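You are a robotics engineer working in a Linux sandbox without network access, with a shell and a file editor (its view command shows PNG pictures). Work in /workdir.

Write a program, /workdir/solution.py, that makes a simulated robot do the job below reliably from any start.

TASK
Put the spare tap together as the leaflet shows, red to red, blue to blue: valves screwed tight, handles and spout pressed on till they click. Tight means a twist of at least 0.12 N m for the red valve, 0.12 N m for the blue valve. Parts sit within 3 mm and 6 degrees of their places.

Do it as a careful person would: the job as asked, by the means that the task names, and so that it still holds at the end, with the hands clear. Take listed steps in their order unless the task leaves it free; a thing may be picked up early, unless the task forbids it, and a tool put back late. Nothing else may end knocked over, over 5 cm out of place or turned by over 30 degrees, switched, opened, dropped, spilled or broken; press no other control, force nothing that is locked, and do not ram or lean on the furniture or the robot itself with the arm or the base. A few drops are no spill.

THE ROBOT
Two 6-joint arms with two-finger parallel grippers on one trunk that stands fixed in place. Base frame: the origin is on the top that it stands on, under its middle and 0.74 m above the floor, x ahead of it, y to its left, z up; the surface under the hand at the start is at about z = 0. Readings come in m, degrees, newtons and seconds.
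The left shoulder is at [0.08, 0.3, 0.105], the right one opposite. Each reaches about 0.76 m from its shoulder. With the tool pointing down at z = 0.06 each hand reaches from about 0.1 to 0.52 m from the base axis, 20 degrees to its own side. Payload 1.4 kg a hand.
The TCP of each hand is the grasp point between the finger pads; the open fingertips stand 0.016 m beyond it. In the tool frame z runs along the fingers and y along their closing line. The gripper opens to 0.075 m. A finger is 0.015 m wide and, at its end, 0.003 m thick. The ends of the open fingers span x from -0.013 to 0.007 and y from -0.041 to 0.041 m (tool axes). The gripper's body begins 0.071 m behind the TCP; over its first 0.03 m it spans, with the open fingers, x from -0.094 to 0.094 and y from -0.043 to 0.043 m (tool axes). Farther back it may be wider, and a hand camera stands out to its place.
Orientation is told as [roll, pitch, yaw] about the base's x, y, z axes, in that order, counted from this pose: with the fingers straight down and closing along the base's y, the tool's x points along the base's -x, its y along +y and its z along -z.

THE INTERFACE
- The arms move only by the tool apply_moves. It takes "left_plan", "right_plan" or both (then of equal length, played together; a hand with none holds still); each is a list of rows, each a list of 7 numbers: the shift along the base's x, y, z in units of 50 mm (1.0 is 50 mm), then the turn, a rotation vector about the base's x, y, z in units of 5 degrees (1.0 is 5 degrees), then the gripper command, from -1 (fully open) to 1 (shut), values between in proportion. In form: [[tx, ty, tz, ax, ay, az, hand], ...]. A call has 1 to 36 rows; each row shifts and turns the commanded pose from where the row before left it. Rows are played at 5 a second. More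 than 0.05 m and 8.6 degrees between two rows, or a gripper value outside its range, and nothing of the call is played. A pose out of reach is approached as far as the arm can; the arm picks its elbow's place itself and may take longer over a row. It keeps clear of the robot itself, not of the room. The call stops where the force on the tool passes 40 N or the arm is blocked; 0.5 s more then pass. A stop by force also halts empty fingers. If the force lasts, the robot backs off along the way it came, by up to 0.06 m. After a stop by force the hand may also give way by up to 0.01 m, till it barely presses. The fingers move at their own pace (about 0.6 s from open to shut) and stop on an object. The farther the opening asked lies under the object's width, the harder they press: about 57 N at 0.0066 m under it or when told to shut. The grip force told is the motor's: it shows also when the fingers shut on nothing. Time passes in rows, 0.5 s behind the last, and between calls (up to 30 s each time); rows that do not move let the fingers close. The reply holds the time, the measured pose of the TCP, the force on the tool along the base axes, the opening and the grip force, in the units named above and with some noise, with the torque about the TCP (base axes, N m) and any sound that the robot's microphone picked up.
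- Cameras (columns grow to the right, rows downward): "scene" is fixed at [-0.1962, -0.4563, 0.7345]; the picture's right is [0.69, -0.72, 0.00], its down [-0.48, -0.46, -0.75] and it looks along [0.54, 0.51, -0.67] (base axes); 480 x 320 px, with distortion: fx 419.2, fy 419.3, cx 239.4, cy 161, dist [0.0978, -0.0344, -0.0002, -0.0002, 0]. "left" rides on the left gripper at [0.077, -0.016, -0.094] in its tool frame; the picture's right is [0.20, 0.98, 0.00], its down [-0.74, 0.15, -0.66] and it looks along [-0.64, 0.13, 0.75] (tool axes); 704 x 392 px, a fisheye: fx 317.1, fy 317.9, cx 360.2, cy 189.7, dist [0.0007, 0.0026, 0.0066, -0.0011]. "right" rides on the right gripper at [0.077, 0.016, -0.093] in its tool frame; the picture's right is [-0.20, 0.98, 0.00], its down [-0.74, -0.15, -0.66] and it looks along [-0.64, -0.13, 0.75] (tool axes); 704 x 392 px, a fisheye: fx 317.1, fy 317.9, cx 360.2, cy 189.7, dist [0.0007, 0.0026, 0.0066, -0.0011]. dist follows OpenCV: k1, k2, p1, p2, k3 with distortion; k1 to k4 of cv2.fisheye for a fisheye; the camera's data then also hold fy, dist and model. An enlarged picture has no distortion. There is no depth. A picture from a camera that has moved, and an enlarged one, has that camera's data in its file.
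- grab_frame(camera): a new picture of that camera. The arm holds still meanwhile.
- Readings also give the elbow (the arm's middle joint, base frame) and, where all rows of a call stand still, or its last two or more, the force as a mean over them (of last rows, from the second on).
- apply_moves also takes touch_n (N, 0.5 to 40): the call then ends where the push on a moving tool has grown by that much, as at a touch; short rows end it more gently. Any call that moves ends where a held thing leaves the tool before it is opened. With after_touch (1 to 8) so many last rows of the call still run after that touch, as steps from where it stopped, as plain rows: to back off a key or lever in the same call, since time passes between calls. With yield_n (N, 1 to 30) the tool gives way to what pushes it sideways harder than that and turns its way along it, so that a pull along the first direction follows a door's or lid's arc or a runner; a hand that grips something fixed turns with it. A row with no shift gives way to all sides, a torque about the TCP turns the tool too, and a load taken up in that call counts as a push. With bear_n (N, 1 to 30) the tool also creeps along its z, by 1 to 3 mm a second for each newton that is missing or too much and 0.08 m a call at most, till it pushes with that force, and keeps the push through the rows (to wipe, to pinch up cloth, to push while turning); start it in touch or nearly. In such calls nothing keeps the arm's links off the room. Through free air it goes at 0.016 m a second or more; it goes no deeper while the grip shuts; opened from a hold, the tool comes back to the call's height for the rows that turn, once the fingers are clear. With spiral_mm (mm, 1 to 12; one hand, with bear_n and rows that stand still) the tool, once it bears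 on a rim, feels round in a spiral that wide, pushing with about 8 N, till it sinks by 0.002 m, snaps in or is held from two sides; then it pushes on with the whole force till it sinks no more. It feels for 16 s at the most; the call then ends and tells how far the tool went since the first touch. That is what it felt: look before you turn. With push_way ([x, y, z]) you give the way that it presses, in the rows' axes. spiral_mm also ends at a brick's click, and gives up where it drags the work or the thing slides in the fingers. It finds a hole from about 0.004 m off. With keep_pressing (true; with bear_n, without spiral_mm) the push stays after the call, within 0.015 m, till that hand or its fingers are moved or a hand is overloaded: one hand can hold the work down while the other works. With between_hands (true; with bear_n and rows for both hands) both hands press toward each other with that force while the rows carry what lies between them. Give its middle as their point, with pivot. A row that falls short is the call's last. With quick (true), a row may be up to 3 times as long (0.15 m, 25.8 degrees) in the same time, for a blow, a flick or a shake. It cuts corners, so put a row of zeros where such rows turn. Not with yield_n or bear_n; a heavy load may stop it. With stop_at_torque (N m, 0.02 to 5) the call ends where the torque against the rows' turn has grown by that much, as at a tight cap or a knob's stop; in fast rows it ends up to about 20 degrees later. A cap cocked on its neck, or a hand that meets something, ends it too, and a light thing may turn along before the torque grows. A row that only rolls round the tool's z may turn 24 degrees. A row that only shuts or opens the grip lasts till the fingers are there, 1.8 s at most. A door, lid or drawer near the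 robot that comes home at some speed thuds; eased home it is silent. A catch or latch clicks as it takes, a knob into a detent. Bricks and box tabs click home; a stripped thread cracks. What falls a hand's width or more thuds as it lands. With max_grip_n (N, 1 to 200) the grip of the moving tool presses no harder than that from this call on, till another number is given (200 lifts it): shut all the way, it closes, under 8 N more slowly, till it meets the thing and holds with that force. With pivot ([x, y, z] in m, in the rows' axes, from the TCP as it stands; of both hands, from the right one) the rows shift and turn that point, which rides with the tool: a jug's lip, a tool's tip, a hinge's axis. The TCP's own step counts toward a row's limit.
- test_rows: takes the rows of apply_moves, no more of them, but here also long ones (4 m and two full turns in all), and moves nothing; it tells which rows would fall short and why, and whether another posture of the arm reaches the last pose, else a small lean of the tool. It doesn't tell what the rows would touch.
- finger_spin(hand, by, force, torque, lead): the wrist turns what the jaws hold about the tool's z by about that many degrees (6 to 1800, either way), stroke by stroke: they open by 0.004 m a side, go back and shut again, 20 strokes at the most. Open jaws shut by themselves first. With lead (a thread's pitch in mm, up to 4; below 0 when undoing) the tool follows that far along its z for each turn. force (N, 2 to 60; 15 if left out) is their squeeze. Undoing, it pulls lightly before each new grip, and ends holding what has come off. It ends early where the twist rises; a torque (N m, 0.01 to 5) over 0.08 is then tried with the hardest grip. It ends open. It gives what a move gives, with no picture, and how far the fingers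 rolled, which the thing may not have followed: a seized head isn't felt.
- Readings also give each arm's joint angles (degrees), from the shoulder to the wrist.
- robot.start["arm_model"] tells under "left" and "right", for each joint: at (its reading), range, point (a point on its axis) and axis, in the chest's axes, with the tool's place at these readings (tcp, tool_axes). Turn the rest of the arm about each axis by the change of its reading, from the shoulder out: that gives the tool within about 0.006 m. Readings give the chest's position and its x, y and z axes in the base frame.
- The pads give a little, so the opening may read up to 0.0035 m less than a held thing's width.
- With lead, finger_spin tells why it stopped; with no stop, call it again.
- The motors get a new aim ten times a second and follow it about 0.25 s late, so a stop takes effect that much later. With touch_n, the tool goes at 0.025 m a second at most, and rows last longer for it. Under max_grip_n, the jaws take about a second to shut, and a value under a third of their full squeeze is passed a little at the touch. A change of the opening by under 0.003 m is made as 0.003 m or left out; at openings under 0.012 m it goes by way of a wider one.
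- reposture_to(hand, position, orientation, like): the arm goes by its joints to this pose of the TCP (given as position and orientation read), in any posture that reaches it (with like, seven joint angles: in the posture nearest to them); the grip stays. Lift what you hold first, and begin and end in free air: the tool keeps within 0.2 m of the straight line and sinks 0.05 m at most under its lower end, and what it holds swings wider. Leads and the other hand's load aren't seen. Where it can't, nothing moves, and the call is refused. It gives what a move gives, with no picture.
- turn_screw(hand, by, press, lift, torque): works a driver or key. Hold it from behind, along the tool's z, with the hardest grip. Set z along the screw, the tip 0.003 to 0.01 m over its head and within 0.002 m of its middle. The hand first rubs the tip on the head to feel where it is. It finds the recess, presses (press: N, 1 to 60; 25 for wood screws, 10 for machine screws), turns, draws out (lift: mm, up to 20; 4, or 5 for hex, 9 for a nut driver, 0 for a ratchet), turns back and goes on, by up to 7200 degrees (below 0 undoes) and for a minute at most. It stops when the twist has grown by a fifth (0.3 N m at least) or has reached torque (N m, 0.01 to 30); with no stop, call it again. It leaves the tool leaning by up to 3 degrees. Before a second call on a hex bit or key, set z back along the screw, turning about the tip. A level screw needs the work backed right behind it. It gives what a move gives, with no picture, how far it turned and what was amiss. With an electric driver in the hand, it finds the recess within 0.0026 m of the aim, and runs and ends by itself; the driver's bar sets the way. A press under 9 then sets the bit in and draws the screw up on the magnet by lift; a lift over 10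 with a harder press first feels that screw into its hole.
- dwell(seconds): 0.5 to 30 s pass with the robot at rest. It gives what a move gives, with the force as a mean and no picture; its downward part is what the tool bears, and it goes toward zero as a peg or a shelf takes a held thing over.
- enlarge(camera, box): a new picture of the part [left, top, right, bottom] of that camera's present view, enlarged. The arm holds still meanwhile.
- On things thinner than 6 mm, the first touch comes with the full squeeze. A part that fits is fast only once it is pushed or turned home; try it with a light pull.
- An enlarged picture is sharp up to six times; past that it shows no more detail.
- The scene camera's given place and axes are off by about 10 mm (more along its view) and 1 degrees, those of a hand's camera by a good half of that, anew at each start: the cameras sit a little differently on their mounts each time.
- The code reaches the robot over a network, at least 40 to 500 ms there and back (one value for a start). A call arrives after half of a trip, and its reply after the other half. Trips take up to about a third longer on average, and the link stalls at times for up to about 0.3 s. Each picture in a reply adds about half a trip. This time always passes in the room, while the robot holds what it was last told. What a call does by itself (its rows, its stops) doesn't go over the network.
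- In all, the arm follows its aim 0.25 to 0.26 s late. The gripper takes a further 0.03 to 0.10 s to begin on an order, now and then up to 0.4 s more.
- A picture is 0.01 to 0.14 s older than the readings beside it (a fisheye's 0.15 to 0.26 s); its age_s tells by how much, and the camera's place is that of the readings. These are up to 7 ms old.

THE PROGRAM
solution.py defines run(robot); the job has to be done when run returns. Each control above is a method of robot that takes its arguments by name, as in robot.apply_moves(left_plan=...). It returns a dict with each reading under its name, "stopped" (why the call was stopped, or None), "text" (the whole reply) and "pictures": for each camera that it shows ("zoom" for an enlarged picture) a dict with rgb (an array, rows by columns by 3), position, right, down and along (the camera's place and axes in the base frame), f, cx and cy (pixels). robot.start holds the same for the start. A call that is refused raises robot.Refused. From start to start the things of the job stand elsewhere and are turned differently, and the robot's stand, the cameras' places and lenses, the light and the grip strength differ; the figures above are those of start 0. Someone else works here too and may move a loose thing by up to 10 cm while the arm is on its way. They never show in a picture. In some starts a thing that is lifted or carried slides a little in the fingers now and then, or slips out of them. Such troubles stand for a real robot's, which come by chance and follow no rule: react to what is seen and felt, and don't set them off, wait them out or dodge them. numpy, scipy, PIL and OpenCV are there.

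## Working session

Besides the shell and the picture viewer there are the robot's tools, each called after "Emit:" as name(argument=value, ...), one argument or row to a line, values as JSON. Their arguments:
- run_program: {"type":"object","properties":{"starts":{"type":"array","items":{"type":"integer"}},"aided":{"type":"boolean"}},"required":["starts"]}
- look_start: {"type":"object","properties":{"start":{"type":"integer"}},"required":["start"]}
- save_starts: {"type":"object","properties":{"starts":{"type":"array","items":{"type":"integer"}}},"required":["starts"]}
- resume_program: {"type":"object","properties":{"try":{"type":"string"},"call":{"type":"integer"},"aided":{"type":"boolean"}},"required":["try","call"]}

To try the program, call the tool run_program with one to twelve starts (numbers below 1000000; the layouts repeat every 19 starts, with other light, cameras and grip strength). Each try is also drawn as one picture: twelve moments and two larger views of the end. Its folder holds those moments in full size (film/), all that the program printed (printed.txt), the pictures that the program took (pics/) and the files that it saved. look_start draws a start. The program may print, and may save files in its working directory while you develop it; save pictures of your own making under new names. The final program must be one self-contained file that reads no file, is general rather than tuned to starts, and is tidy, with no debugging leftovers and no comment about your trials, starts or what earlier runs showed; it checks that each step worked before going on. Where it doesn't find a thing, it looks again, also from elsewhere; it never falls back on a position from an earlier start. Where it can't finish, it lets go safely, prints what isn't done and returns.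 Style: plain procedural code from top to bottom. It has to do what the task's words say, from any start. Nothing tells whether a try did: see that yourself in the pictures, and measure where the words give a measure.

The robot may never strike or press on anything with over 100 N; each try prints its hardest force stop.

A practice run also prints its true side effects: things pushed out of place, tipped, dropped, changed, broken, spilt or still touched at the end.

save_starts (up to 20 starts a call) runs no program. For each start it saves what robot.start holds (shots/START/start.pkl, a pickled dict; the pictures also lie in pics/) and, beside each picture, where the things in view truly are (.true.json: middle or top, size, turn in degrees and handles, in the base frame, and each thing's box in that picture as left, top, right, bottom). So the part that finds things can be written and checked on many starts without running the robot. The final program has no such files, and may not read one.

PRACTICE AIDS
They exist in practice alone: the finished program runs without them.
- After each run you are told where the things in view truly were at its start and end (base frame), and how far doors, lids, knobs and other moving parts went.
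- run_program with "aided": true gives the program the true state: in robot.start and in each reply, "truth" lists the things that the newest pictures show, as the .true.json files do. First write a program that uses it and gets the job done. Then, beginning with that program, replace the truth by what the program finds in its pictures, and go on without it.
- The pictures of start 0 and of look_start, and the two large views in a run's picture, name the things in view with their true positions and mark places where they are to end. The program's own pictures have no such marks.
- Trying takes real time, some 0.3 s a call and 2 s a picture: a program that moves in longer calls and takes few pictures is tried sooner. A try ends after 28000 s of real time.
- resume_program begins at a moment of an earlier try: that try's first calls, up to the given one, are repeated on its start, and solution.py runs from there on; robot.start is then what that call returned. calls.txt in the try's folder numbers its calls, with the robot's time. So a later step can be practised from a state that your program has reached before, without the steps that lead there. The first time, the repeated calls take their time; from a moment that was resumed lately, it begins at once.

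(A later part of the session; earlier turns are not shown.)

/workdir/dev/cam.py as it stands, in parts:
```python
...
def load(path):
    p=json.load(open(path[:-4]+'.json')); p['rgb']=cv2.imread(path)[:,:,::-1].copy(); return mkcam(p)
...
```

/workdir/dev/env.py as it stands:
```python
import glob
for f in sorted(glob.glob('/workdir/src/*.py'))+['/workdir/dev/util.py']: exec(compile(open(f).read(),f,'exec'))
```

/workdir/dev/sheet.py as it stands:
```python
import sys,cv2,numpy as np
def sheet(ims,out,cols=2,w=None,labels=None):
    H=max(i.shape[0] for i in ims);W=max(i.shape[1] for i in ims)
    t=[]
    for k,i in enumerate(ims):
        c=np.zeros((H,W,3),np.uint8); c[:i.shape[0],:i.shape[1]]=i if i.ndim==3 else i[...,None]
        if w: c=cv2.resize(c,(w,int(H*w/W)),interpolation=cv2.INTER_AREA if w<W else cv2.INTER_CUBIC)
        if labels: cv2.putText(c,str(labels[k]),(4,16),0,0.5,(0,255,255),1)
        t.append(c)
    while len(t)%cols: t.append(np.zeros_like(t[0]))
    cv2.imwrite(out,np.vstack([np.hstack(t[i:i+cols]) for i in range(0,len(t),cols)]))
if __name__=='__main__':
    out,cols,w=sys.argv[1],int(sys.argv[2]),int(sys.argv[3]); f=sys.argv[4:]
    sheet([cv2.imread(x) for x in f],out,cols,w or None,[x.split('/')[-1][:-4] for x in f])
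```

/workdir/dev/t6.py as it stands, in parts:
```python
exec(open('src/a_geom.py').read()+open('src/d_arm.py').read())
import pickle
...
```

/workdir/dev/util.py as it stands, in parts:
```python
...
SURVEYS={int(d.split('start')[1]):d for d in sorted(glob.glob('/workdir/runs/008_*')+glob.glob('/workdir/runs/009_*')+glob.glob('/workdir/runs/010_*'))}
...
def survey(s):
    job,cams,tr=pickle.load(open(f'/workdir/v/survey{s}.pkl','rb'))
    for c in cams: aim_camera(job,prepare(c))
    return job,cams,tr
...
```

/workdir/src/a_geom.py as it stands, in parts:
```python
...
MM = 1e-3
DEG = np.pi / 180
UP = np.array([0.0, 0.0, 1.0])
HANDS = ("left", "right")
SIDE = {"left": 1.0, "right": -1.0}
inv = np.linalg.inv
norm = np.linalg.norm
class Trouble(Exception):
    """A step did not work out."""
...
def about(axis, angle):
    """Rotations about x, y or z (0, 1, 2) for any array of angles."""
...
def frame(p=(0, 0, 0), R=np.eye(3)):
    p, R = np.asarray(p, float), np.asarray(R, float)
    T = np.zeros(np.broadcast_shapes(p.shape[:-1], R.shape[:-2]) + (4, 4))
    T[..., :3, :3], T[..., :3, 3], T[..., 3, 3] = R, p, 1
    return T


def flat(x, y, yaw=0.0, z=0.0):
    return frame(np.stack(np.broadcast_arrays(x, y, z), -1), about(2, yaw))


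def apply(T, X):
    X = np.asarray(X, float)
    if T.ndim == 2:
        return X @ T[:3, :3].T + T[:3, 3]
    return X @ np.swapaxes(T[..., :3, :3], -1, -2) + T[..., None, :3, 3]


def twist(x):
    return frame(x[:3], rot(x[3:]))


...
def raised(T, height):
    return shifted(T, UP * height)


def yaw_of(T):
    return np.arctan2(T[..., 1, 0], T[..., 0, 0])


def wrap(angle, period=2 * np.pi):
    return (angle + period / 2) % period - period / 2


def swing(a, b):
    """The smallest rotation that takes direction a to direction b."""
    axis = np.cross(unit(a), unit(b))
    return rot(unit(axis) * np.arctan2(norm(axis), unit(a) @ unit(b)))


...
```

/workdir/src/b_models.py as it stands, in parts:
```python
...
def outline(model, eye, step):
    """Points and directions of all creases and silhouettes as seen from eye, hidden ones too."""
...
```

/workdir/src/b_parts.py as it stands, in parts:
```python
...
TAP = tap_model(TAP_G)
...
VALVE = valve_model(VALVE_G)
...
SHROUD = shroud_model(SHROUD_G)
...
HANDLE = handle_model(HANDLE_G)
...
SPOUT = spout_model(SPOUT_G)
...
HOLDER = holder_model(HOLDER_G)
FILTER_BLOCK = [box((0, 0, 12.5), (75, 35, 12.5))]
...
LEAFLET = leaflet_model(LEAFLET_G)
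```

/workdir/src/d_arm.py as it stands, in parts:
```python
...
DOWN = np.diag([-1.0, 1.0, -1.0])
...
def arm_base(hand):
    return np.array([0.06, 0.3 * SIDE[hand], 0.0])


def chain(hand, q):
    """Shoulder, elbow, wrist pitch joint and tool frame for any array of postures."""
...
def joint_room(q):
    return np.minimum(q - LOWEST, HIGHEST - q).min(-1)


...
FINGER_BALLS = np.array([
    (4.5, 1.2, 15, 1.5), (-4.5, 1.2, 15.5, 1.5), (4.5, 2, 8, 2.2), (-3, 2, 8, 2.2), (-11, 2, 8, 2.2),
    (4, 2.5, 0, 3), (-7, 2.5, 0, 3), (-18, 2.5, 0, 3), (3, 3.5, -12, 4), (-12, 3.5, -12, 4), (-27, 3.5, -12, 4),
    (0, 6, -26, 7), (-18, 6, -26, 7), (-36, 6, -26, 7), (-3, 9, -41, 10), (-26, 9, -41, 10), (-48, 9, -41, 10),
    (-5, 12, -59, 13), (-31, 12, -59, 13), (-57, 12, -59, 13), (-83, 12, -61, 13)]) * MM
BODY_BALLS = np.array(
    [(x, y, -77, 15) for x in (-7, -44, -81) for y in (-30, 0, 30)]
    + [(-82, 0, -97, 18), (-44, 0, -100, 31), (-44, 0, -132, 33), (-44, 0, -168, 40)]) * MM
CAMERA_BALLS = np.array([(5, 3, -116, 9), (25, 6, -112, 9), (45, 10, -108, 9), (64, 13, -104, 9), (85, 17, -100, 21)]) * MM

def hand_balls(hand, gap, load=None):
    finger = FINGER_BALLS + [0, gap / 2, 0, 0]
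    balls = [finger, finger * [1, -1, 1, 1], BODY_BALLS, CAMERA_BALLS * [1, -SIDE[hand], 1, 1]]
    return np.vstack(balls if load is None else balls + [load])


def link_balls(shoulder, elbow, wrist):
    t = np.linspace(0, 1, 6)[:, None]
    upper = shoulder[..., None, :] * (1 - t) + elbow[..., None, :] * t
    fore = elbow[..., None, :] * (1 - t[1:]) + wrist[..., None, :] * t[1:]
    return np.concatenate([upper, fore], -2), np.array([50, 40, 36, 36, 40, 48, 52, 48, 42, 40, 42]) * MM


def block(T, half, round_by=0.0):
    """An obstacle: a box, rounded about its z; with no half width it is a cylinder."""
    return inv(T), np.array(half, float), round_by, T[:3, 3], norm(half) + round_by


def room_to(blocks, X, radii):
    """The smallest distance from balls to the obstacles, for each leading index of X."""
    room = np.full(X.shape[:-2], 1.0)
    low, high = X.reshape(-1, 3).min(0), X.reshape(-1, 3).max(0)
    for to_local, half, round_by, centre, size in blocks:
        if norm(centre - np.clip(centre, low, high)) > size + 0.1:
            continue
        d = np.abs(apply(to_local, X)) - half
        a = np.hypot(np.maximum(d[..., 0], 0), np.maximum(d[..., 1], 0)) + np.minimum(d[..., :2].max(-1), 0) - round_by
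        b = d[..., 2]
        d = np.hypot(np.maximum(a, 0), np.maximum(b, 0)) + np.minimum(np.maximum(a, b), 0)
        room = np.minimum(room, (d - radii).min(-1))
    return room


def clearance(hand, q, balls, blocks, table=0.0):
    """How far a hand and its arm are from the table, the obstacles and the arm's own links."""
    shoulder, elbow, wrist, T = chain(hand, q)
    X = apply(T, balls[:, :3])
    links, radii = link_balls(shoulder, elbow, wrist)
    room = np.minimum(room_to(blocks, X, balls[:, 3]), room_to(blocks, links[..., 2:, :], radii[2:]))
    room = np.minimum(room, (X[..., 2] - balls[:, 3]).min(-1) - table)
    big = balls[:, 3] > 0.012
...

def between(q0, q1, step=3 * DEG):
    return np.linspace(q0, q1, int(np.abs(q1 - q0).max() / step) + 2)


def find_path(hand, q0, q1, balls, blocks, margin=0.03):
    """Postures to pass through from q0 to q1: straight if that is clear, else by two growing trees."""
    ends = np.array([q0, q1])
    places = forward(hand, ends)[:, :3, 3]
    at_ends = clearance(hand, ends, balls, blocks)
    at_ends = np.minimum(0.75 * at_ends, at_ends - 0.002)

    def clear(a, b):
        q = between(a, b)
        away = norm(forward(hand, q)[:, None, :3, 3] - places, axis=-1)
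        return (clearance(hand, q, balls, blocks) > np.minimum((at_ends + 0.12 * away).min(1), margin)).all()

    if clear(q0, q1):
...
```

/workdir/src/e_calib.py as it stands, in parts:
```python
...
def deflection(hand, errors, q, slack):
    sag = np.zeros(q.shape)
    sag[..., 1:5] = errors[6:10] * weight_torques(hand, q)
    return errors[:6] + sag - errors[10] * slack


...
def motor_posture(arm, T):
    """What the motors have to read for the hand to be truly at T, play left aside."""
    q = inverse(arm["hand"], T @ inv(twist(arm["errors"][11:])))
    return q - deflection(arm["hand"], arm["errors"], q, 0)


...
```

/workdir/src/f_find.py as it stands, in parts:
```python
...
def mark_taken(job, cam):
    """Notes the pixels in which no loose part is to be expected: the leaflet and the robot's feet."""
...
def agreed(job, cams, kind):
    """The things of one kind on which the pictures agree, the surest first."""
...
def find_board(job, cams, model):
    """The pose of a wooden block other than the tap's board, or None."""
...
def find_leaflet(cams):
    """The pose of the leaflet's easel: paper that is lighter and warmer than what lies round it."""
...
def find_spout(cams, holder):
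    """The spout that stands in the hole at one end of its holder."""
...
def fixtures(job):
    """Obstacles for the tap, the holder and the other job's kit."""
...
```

```bash
cd /workdir; python3 - <<'E'
s=open('src/d_arm.py').read()
a=s.index('def hand_balls'); b=s.index('def between')
s=s[:a]+'''def hand_balls(hand, gap, load=None):
    """Balls round a hand and its load, the roomier the farther they are from the grasp point."""
    finger = FINGER_BALLS + [0, gap / 2, 0, 0]
    balls = np.vstack([finger, finger * [1, -1, 1, 1], BODY_BALLS, CAMERA_BALLS * [1, -SIDE[hand], 1, 1]])
    balls[:, 3] += 0.03 * np.maximum(-balls[:, 2], 0)
    return balls if load is None else np.vstack([balls, load])


def link_balls(shoulder, elbow, wrist):
    t = np.linspace(0, 1, 6)[:, None]
    upper = shoulder[..., None, :] * (1 - t) + elbow[..., None, :] * t
    fore = elbow[..., None, :] * (1 - t[1:]) + wrist[..., None, :] * t[1:]
    return np.concatenate([upper, fore], -2), np.array([50, 40, 36, 36, 40, 48, 52, 48, 42, 40, 42]) * MM


def block(T, half, round_by=0.0, padding=0.0):
    """An obstacle: a box, rounded about its z and padded all over; with no half width it is a cylinder."""
    return inv(T), np.array(half, float), round_by, padding, T[:3, 3], norm(half) + round_by + padding


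def drum(T, radius, bottom, top):
    return block(T @ frame([0, 0, (bottom + top) / 2 * MM]), (0, 0, (top - bottom) / 2 * MM), radius * MM)


def rod(a, b, radius):
    return block(frame((a + b) / 2, swing(UP, b - a + 1e-6)), (0, 0, norm(b - a) / 2), 0.0, radius)


def room_to(blocks, X, radii):
    """The smallest distance from balls to the obstacles, for each leading index of X; 0.1 stands for far."""
    room = np.full(X.shape[:-2], 0.1)
    low, high = X.reshape(-1, 3).min(0), X.reshape(-1, 3).max(0)
    for to_local, half, round_by, padding, centre, size in blocks:
        if norm(centre - np.clip(centre, low, high)) > size + 0.08:
            continue
        d = np.abs(X @ to_local[:3, :3].T + to_local[:3, 3]) - half
        x, y, z = d[..., 0], d[..., 1], d[..., 2]
        r = np.sqrt(np.maximum(x, 0) ** 2 + np.maximum(y, 0) ** 2) + np.minimum(np.maximum(x, y), 0) - round_by
        d = np.sqrt(np.maximum(r, 0) ** 2 + np.maximum(z, 0) ** 2) + np.minimum(np.maximum(r, z), 0)
        room = np.minimum(room, (d - radii).min(-1) - padding)
    return room


def clearance(arm, q, balls, blocks, at_table=False):
    """How far a hand and its arm are from the obstacles and the table; at_table lets the fingers come down to it."""
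    hand = arm["hand"]
    shoulder, elbow, wrist, T = chain(hand, q + deflection(hand, arm["errors"], q, 0))
    X = apply(T @ twist(arm["errors"][11:]), balls[:, :3])
    links, radii = link_balls(shoulder, elbow, wrist)
    room = np.minimum(room_to(blocks, X, balls[:, 3]), room_to(blocks, links[..., 2:, :], radii[2:]))
    far = balls[:, 2] < -0.035
    room = np.minimum(room, (X[..., 2] - balls[:, 3])[..., far | (not at_table)].min(-1))
    big = balls[:, 3] > 0.012
    own = np.concatenate([links[..., :7, :], shoulder[..., None, :] * [1, 1, 0.4]], -2)
    gaps = norm(X[..., big, None, :] - own[..., None, :, :], axis=-1) - balls[big, 3, None] - np.r_[radii[:7], 0.055]
    return np.minimum(room, np.where(gaps.min((-1, -2)) > 0.005, 1.0, -0.01))


'''+s[b:]
s=s.replace("def find_path(hand, q0, q1, balls, blocks, margin=0.03):","def find_path(arm, q0, q1, balls, blocks, margin=0.025):").replace("    ends = np.array([q0, q1])\n","    hand, ends = arm[\"hand\"], np.array([q0, q1])\n").replace("clearance(hand, ends","clearance(arm, ends").replace("clearance(hand, q, balls, blocks) >","clearance(arm, q, balls, blocks) >")
open('src/d_arm.py','w').write(s)
E
cat > src/g_plan.py <<'E'
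# ---------------------------------------------------------------- the parts, and how to hold them

FINGER_OUTLINE = np.array([(7, 0, -25), (7, 0, 0), (6, 0, 16), (-6, 0, 17), (-14, 0, 0), (-34, 0, -25)]) * MM


def leaning(lean, turn=0.0):
    """A tool that points down a part's axis and closes along its y, then leans about y."""
    return about(1, lean * DEG) @ DOWN @ about(2, turn * DEG)


def finger_rim(R):
    t = np.linspace(0, 1, 20)[:, None]
    return np.vstack([a + t * (b - a) for a, b in zip(FINGER_OUTLINE[:-1], FINGER_OUTLINE[1:])]) @ R.T


def valve_grasp(lean, turn):
    """From the side on the hexagon, clear of the flange and of the table under a lying valve."""
    R = leaning(lean, turn)
    rim = finger_rim(R)
    x = 0.0095 - rim[:, 0].max()
    return frame([x, 0, 0.0203 - rim[np.abs(rim[:, 0] + x) < 0.012, 2].min()], R)


def upright_grasp(lean, lowest, middle):
    """From above, the fingertips down to one height and the pads centred on the axis at another."""
    R = leaning(lean)
    rim = finger_rim(R)
    z = lowest * MM - rim[:, 2].min()
    level = rim[np.abs(rim[:, 2] + z - middle * MM) < 0.001, 0]
    return frame([-(level.min() + level.max()) / 2, 0, z], R)


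def turns(step):
    return flat(0, 0, np.arange(0, 360, step) * DEG)


def balls_of(points):
    return np.array(points, float) * MM


SPOUT_LINE = np.array([(0, 0, 0)] + [(50.5 - 50.5 * np.cos(a), 0, 83 + 50.5 * np.sin(a))
                                     for a in np.linspace(0, np.pi, 6)] + [(101, 0, 66)]) * MM
LEANS = (0, -10, 10, -20, 20, -30, 30, -40, 40)
KINDS = {
    "valve": {
        "model": VALVE, "width": 0.02, "openings": (0.044, 0.036, 0.03), "seat": 0.0575, "way_in": 0.03,
        "grasps": [(valve_grasp(lean, turn), abs(lean + 55) / 30) for lean in range(-45, -91, -5) for turn in (0, 180)],
        "pick_turns": np.eye(4)[None], "seat_turns": turns(10),
        "balls": balls_of([(0, 0, 8, 9), (0, 0, 18, 13), (0, 0, 28, 11), (0, 0, 45, 4), (0, 0, 58, 4)])},
    "shroud": {
        "model": SHROUD, "width": 0.038, "openings": (0.066, 0.054), "seat": 0.074, "way_in": 0.052,
        "grasps": [(upright_grasp(lean, 4, 9), abs(lean + 10) / 40) for lean in LEANS],
        "pick_turns": turns(15), "seat_turns": turns(15),
        "balls": balls_of([(x, y, z, 8) for x, y in ((12, 0), (-12, 0), (0, 12), (0, -12)) for z in (7, 20)])},
    "handle": {
        "model": HANDLE, "width": 0.026, "openings": (0.056, 0.044), "seat": 0.103, "way_in": 0.026,
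        "grasps": [(flat(0, 0, 45 * DEG) @ upright_grasp(lean, 11, 19), abs(lean) / 25) for lean in LEANS],
        "pick_turns": turns(90), "seat_turns": turns(90),
        "balls": balls_of([(0, 0, 10, 11)] + [(x, y, 19, 6) for x, y in ((23, 0), (-23, 0), (0, 23), (0, -23))])},
    "spout": {
        "model": SPOUT, "width": 0.018, "openings": (0.05, 0.04), "seat": 0.08, "way_in": 0.032,
        "grasps": [(frame([0, 0, z * MM], about(2, turn * DEG) @ leaning(lean)) @ frame([0.004, 0, -0.003]),
                    abs(abs(lean) - 60) / 60 + abs(z - 60) / 80)
                   for z in (45, 60, 75) for turn in range(0, 360, 15) for lean in (-75, -60, -45, -30, 30, 45, 60, 75)],
        "pick_turns": np.eye(4)[None], "seat_turns": np.eye(4)[None],
        "balls": np.vstack([np.c_[np.linspace(a, b, 4), [0.011] * 4] for a, b in zip(SPOUT_LINE[:-1], SPOUT_LINE[1:])]
                           + [balls_of([(0, 0, -14, 7)])])},
}


def kind_of(name):
    return name.split()[-1]


def post(tap, name):
    """The foot of the post on which a part belongs, turned as the part has to be."""
    return tap @ {"red": flat(0, 0.078), "blue": flat(0, -0.078), "spout": flat(0, 0, np.pi)}[name.split()[0]]


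def seat(tap, name):
    return post(tap, name) @ frame([0, 0, KINDS[kind_of(name)]["seat"]])


def part_blocks(kind, T):
    if kind == "valve":
        return [drum(T, 9.5, 0, 16), drum(T, 13.5, 16, 19), drum(T, 11.5, 19, 37), drum(T, 3.5, 37, 62)]
    if kind == "shroud":
        return [drum(T, 19.5, 0, 27)]
    if kind == "handle":
        return [drum(T, 11, 0, 27)] + [rod(*apply(T, np.array([(x, y, 19), (-x, -y, 19)]) * MM), 0.005) for x, y in ((24, 0), (0, 24))]
    line = apply(T, SPOUT_LINE)
    return [rod(a, b, 0.011) for a, b in zip(line[:-1], line[1:])]


def obstacles(job, hand, without=None):
    """Everything that one arm has to keep clear of, but for one part."""
    tap, other = job["tap"], job["arms"][HANDS[hand == "left"]]
    blocks = fixtures(job) + [drum(tap, 16, 0, 80), rod(*apply(tap, [(0, -0.07, 0.045), (0, 0.07, 0.045)]), 0.01)]
    blocks += [drum(post(tap, colour), radius, 0, top) for colour in COLOURS for radius, top in ((20, 74), (27, 29))]
    blocks += [drum(np.eye(4), 50, 0, 70), drum(np.eye(4), 25, 0, 900), block(flat(0.78, 0), (0.1, 2, 2))]
    blocks += [block(job["things"]["leaflet"] @ frame([0.075, 0, 0.132], about(1, 30 * DEG)) @ frame([0.05, 0, 0]), (0.052, 0.212, 0.155))]
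    for name, T in job["parts"].items():
        if name != without:
            blocks += part_blocks(kind_of(name), T)
    shoulder, elbow, wrist, tool = chain(other["hand"], other["q"])
    blocks += [rod(shoulder * [1, 1, 0], shoulder, 0.06), rod(shoulder, elbow, 0.055), rod(elbow, wrist, 0.055),
               rod(wrist, tool[:3, 3], 0.07), rod(*apply(tool, [(-0.07, 0, -0.09), (0.085, 0, -0.1)]), 0.055)]
    return blocks


def ease(arm, tools, gap, blocks):
    """How well a hand gets through each sequence of tool frames: up to 2, and below 0 where it doesn't."""
    q = motor_posture(arm, tools)
    room = joint_room(q).min(-1)
    steady = np.abs(np.diff(q, axis=-2)).max((-1, -2), initial=0) < 40 * DEG
    ok = (room > 1 * DEG) & steady
    score = np.full(room.shape, -9.0)
    if ok.any():
        clear = np.concatenate([clearance(arm, chunk, hand_balls(arm["hand"], gap), blocks, True).min(-1)
                                for chunk in np.array_split(q[ok], ok.sum() // 200 + 1)])
        score[ok] = np.where(clear > 0.001, np.sqrt(np.clip(clear / 0.012, 0, 1)) + np.minimum(room[ok] / (8 * DEG), 1), -9)
    return score


def backed(T, distance):
    return T @ frame([0, 0, -distance])


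STAND_OFF = 0.04


def pick_ease(arm, kind, poses, blocks):
    """For each grasp at each pose of a part: how well it can be taken or put down, and with what opening."""
    tools = poses[:, None] @ np.array([grasp for grasp, _ in KINDS[kind]["grasps"]])
    ways = np.stack([backed(tools, STAND_OFF), backed(tools, 0.018), tools], -3)
    openings = np.array(KINDS[kind]["openings"])
    scores = np.array([ease(arm, ways, gap, blocks) - 0.3 * k for k, gap in enumerate(openings)])
    lifts = np.stack([raised(tools, height) for height in (0.012, 0.028)], -3)
    return np.minimum(scores.max(0), ease(arm, lifts, KINDS[kind]["width"], blocks) + 0.3), openings[scores.argmax(0)]


def seat_ease(arm, kind, poses, blocks):
    tools = poses[:, None] @ np.array([grasp for grasp, _ in KINDS[kind]["grasps"]])
    way_in, width = KINDS[kind]["way_in"], KINDS[kind]["width"]
    tools = raised(tools, 0.004 * (kind == "valve"))
    down = np.stack([raised(tools, way_in), raised(tools, way_in / 2), tools], -3)
    away = np.stack([tools, backed(tools, 0.015), backed(tools, 0.03)], -3)
    return np.minimum(ease(arm, down, width, blocks), ease(arm, away, width + 0.016, blocks) + 0.3)


def grasp_costs(kind):
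    """The grasps' drawbacks; without end where the hand would run into the part itself."""
    grasps, costs = map(np.array, zip(*KINDS[kind]["grasps"]))
    if kind != "spout":
        return costs
    balls = hand_balls("left", 0.045)
    X = apply(np.stack([backed(grasps, d) for d in (0, 0.02, 0.04)], 1), np.vstack([balls[:, :3], balls[:, :3] * [1, -1, 1]]))
    room = room_to(part_blocks(kind, np.eye(4)), X, np.tile(balls[:, 3], 2)).min(1)
    return np.where(room > 0.005, costs, np.inf)


def plan_transfer(job, name):
    """Chooses hand and grasp to bring a part to its seat or, where none does, to a spot on the table from which one does."""
    kind, T = kind_of(name), job["parts"][name]
    costs, starts, seats = grasp_costs(kind), T @ KINDS[kind]["pick_turns"], seat(job["tap"], name) @ KINDS[kind]["seat_turns"]
    blocks = {hand: obstacles(job, hand, name) for hand in HANDS}
    picks = {hand: pick_ease(job["arms"][hand], kind, starts, blocks[hand]) for hand in HANDS}
    puts = {hand: seat_ease(job["arms"][hand], kind, seats, blocks[hand]) for hand in HANDS}

    def best_plan(hand, ends, put):
        pick, openings = picks[hand]
        score = np.minimum(pick[:, None], put) + 0.3 * (pick[:, None] + put) - costs
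        i, j, g = np.unravel_index(score.argmax(), score.shape)
        grasp = KINDS[kind]["grasps"][g][0]
        return {"score": score.max(), "hand": hand, "grasp": grasp, "start": starts[i], "end": ends[j],
                "opening": openings[i, g], "to_seat": ends is seats}

    plan = max((best_plan(hand, seats, puts[hand]) for hand in HANDS), key=lambda plan: plan["score"])
    if plan["score"] < 0.7 and kind != "spout":
        spots = free_spots(job, name)
        onward = np.full(len(spots), -9.0)
        spot_ease = {hand: pick_ease(job["arms"][hand], kind, spots, blocks[hand])[0] for hand in HANDS}
        for hand in HANDS:
            put = puts[hand].max(0)
            onward = np.maximum(onward, (np.minimum(spot_ease[hand], put) + 0.3 * (spot_ease[hand] + put) - costs).max(1))
        good = onward > max(onward.max() - 0.5, plan["score"] + 0.7)
        for hand in HANDS if good.any() else ():
            detour = best_plan(hand, spots[good], spot_ease[hand][good])
            detour["score"] = min(detour["score"] + 0.5, onward.max()) - 0.7
            plan = max(plan, detour, key=lambda plan: plan["score"])
    if plan["score"] < -2:
        raise Trouble(f"no hand can get at the {name}")
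    return plan


def free_spots(job, name):
    """Poses in which a part can be put down on open table."""
    x, y = (v.ravel() for v in np.meshgrid(np.arange(0.12, 0.45, 0.04), np.arange(-0.48, 0.49, 0.04)))
    blocks = obstacles(job, "left", name) + obstacles(job, "right", name)[-5:]
    room = room_to(blocks, np.c_[x, y, 0 * x + 0.015][:, None], 0.0)
    free = (room > 0.055) & (np.abs(y - job["tap"][1, 3]) < 0.42)
    x, y, yaw = np.broadcast_arrays(x[free, None], y[free, None], np.arange(0, 360, 30) * DEG)
    return (on_its_side if kind_of(name) == "valve" else flat)(x.ravel(), y.ravel(), yaw.ravel())


E
cat > dev/t18.py <<'E'
exec(open('dev/env.py').read())
def true_job(s):
    job,cams,tr=pickle.load(open(f'/workdir/v/survey{s}.pkl','rb')); job['parts']={}; job['things']={}
    d={t['name']:t for t in tr}; P=lambda t,o=0:flat(*t['centre'][:2],(t['yaw']+o)*DEG)
    for a in job['arms'].values(): a['errors'][0]=0; a['q']=np.array([-58,-38,103,82,24,111])*DEG*([1]*6 if a['hand']=='right' else [-1,1,1,1,-1,-1])
    return job
def seen_job(s):
    import os
    f=f'v/seen{s}.pkl'
    if os.path.exists(f): return pickle.load(open(f,'rb'))
    job,cams,tr=survey(s); job['things']=th={}; job['parts']=p={}
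    th['leaflet']=find_leaflet(cams)
    for c in cams: mark_taken(job,c)
    T=find_board(job,cams,HOLDER)
    if T is not None: th['holder']=T; p['spout']=find_spout(cams,T)[0]
    T=find_board(job,cams,FILTER_BLOCK); th['kit']=flat(*T[:2,3],wrap(yaw_of(T),np.pi))
    for k in('valve','handle','shroud'):
        for i,f_ in enumerate(agreed(job,cams,k)[:2]): p[(f_['colour'] or COLOURS[i])+' '+k]=f_['T']
    for a in job['arms'].values(): a['q']=np.array([-58,-38,103,82,24,111])*DEG*([1]*6 if a['hand']=='right' else [-1,1,1,1,-1,-1])
    pickle.dump(job,open(f,'wb')); return job
if __name__=='__main__':
  for s in map(int,sys.argv[1:]) if sys.argv[1:] else sorted(SURVEYS):
    job=seen_job(s); o=[]; t0=time.time()
    for n in [c+' '+k for k in('valve','shroud','handle') for c in COLOURS]+['spout']:
        if n not in job['parts']: o.append('missing'); continue
        txt=''
        for it in range(3):
            try: p=plan_transfer(job,n)
            except Trouble: txt+='FAIL'; break
            G=p['grasp']; txt+='%s%+.0f:%.1f'%(p['hand'][0].upper(),np.arcsin(G[2,0])/DEG,p['score'])+('' if p['to_seat'] else '>')
            job['parts'][n]=p['end']
            if p['to_seat']: break
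        job['parts'][n]=seat(job['tap'],n); o.append(txt)
    print(s,' | '.join(o),'%.0fs'%(time.time()-t0),flush=True)
E
python3 dev/t18.py
```

```text
0 FAIL | R+65:1.9 | L-10:2.6 | L-10:2.6 | L+0:2.7 | L-10:2.7 | L+30:1.6 7s
1 L+50:2.2 | FAIL | L-10:2.6 | L+30:1.7 | L+0:2.8 | L-10:2.7 | L-60:3.2 5s
2 L-70:2.3 | FAIL | L-10:2.6 | L-10:2.6 | L-10:2.7 | missing | FAIL 5s
3 missing | R+55:2.7 | R-10:2.6 | R-10:2.6 | R-10:2.8 | R-10:2.7 | missing 1s
4 R+75:2.0>L+55:2.7 | FAIL | L-10:2.6 | L-10:2.6 | L-10:2.7 | L-10:2.7 | FAIL 16s
5 R+65:2.0 | FAIL | L-10:2.6 | L-20:2.4 | L-10:2.7 | L-20:2.3 | R+30:1.9 7s
6 FAIL | R+60:2.3 | L-10:2.6 | L-10:2.6 | L+0:2.7 | L+0:2.8 | R+45:2.7 6s
7 R+55:2.4 | L+55:2.7 | L+0:2.4 | L-20:2.4 | L+0:2.8 | R+0:2.6 | R+30:2.4 1s
8 R+65:1.0 | R+80:2.0>R+60:2.3 | R-10:2.6 | R-20:2.4 | R-10:2.7 | R-10:2.5 | R+30:1.4 8s
9 L+60:2.2 | R+65:1.9 | L-10:2.6 | L-10:2.6 | L+0:2.7 | L+0:3.0 | FAIL 1s
10 R-75:2.3 | FAIL | L-10:2.5 | L-10:2.6 | L+0:2.8 | L+0:2.8 | R-60:3.2 9s
11 L+55:2.7 | R-85:2.0>L+55:2.7 | L-10:2.6 | FAIL | L+0:3.0 | L-10:2.7 | R+45:2.7 12s
12 R-65:2.6 | FAIL | L-10:2.6 | L-10:2.6 | L-10:2.7 | L-10:2.7 | L+30:1.6 8s
13 R+55:2.7 | R-85:2.0>R+55:2.7 | R-10:2.6 | R-10:2.6 | R+0:2.1 | R-30:1.8 | R+30:2.7 7s
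14 FAIL | FAIL | L-10:2.6 | L-10:2.6 | L-10:2.7 | L-10:2.7 | FAIL 14s
15 L-90:1.7>L+55:2.7 | FAIL | L-10:2.6 | L-10:2.6 | L+0:2.7 | L-10:2.6 | FAIL 11s
16 L+85:1.6>R-75:2.3 | R+60:2.0 | L-10:2.6 | L-10:2.6 | L-10:2.7 | L-10:2.7 | R-60:3.2 8s
17 L+80:0.8 | R-65:2.6 | L-10:2.6 | L-10:2.6 | L-10:2.7 | L-10:2.5 | L+30:2.2 1s
18 FAIL | R-90:1.8>R-75:2.2 | L-10:2.6 | L-20:2.4 | L-10:2.7 | R-10:2.7 | R+30:2.5 14s
```

```bash
cd /workdir; cat > dev/t19.py <<'E'
src=open('dev/t18.py').read().split("if __name__")[0]; exec(src)
def topview(job,c=(.3,0),sc=900,size=(470,470)):
    im=np.full((*size,3),255,np.uint8)
    P=lambda X:np.c_[size[1]/2-(X[:,1]-c[1])*sc,size[0]/2-(X[:,0]-c[0])*sc].round().astype(int)
    def dr(m,T,col):
        X,_=outline(m,apply(inv(T),T[:3,3]+[0,0,5]),.001); 
        for u in P(apply(T,X)): cv2.circle(im,tuple(map(int,u)),0,col,-1)
    dr(TAP,job['tap'],(0,0,0)); dr(LEAFLET,job['things']['leaflet'],(100,100,100))
    if 'holder' in job['things']: dr(HOLDER,job['things']['holder'],(0,120,200))
    for n,T in job['parts'].items(): dr(KINDS[kind_of(n)]['model'],T,{'red':(0,0,255),'blue':(255,0,0),'spout':(0,150,0)}[n.split()[0]])
    for h in HANDS: cv2.circle(im,tuple(map(int,P(arm_base(h)[None])[0])),int(.05*sc),(0,0,0),1)
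    cv2.circle(im,tuple(map(int,P(np.zeros((1,3)))[0])),int(.05*sc),(0,0,0),1); cv2.rectangle(im,(0,0),size[::-1],(0,0,0),2)
    return im
if __name__=='__main__':
    S=[0,1,2,4,5,6,9,10,12,14,15,18]; J=[seen_job(s) for s in S]
    sheet([topview(j,(.28,j['things']['holder'][1,3]+.05)) for j in J],'v/a.png',4,labels=S)
E
sed -i 's/(0,255,255),1)/(0,160,160),2)/' dev/sheet.py; python3 dev/t19.py
```

```text
(no output)
```

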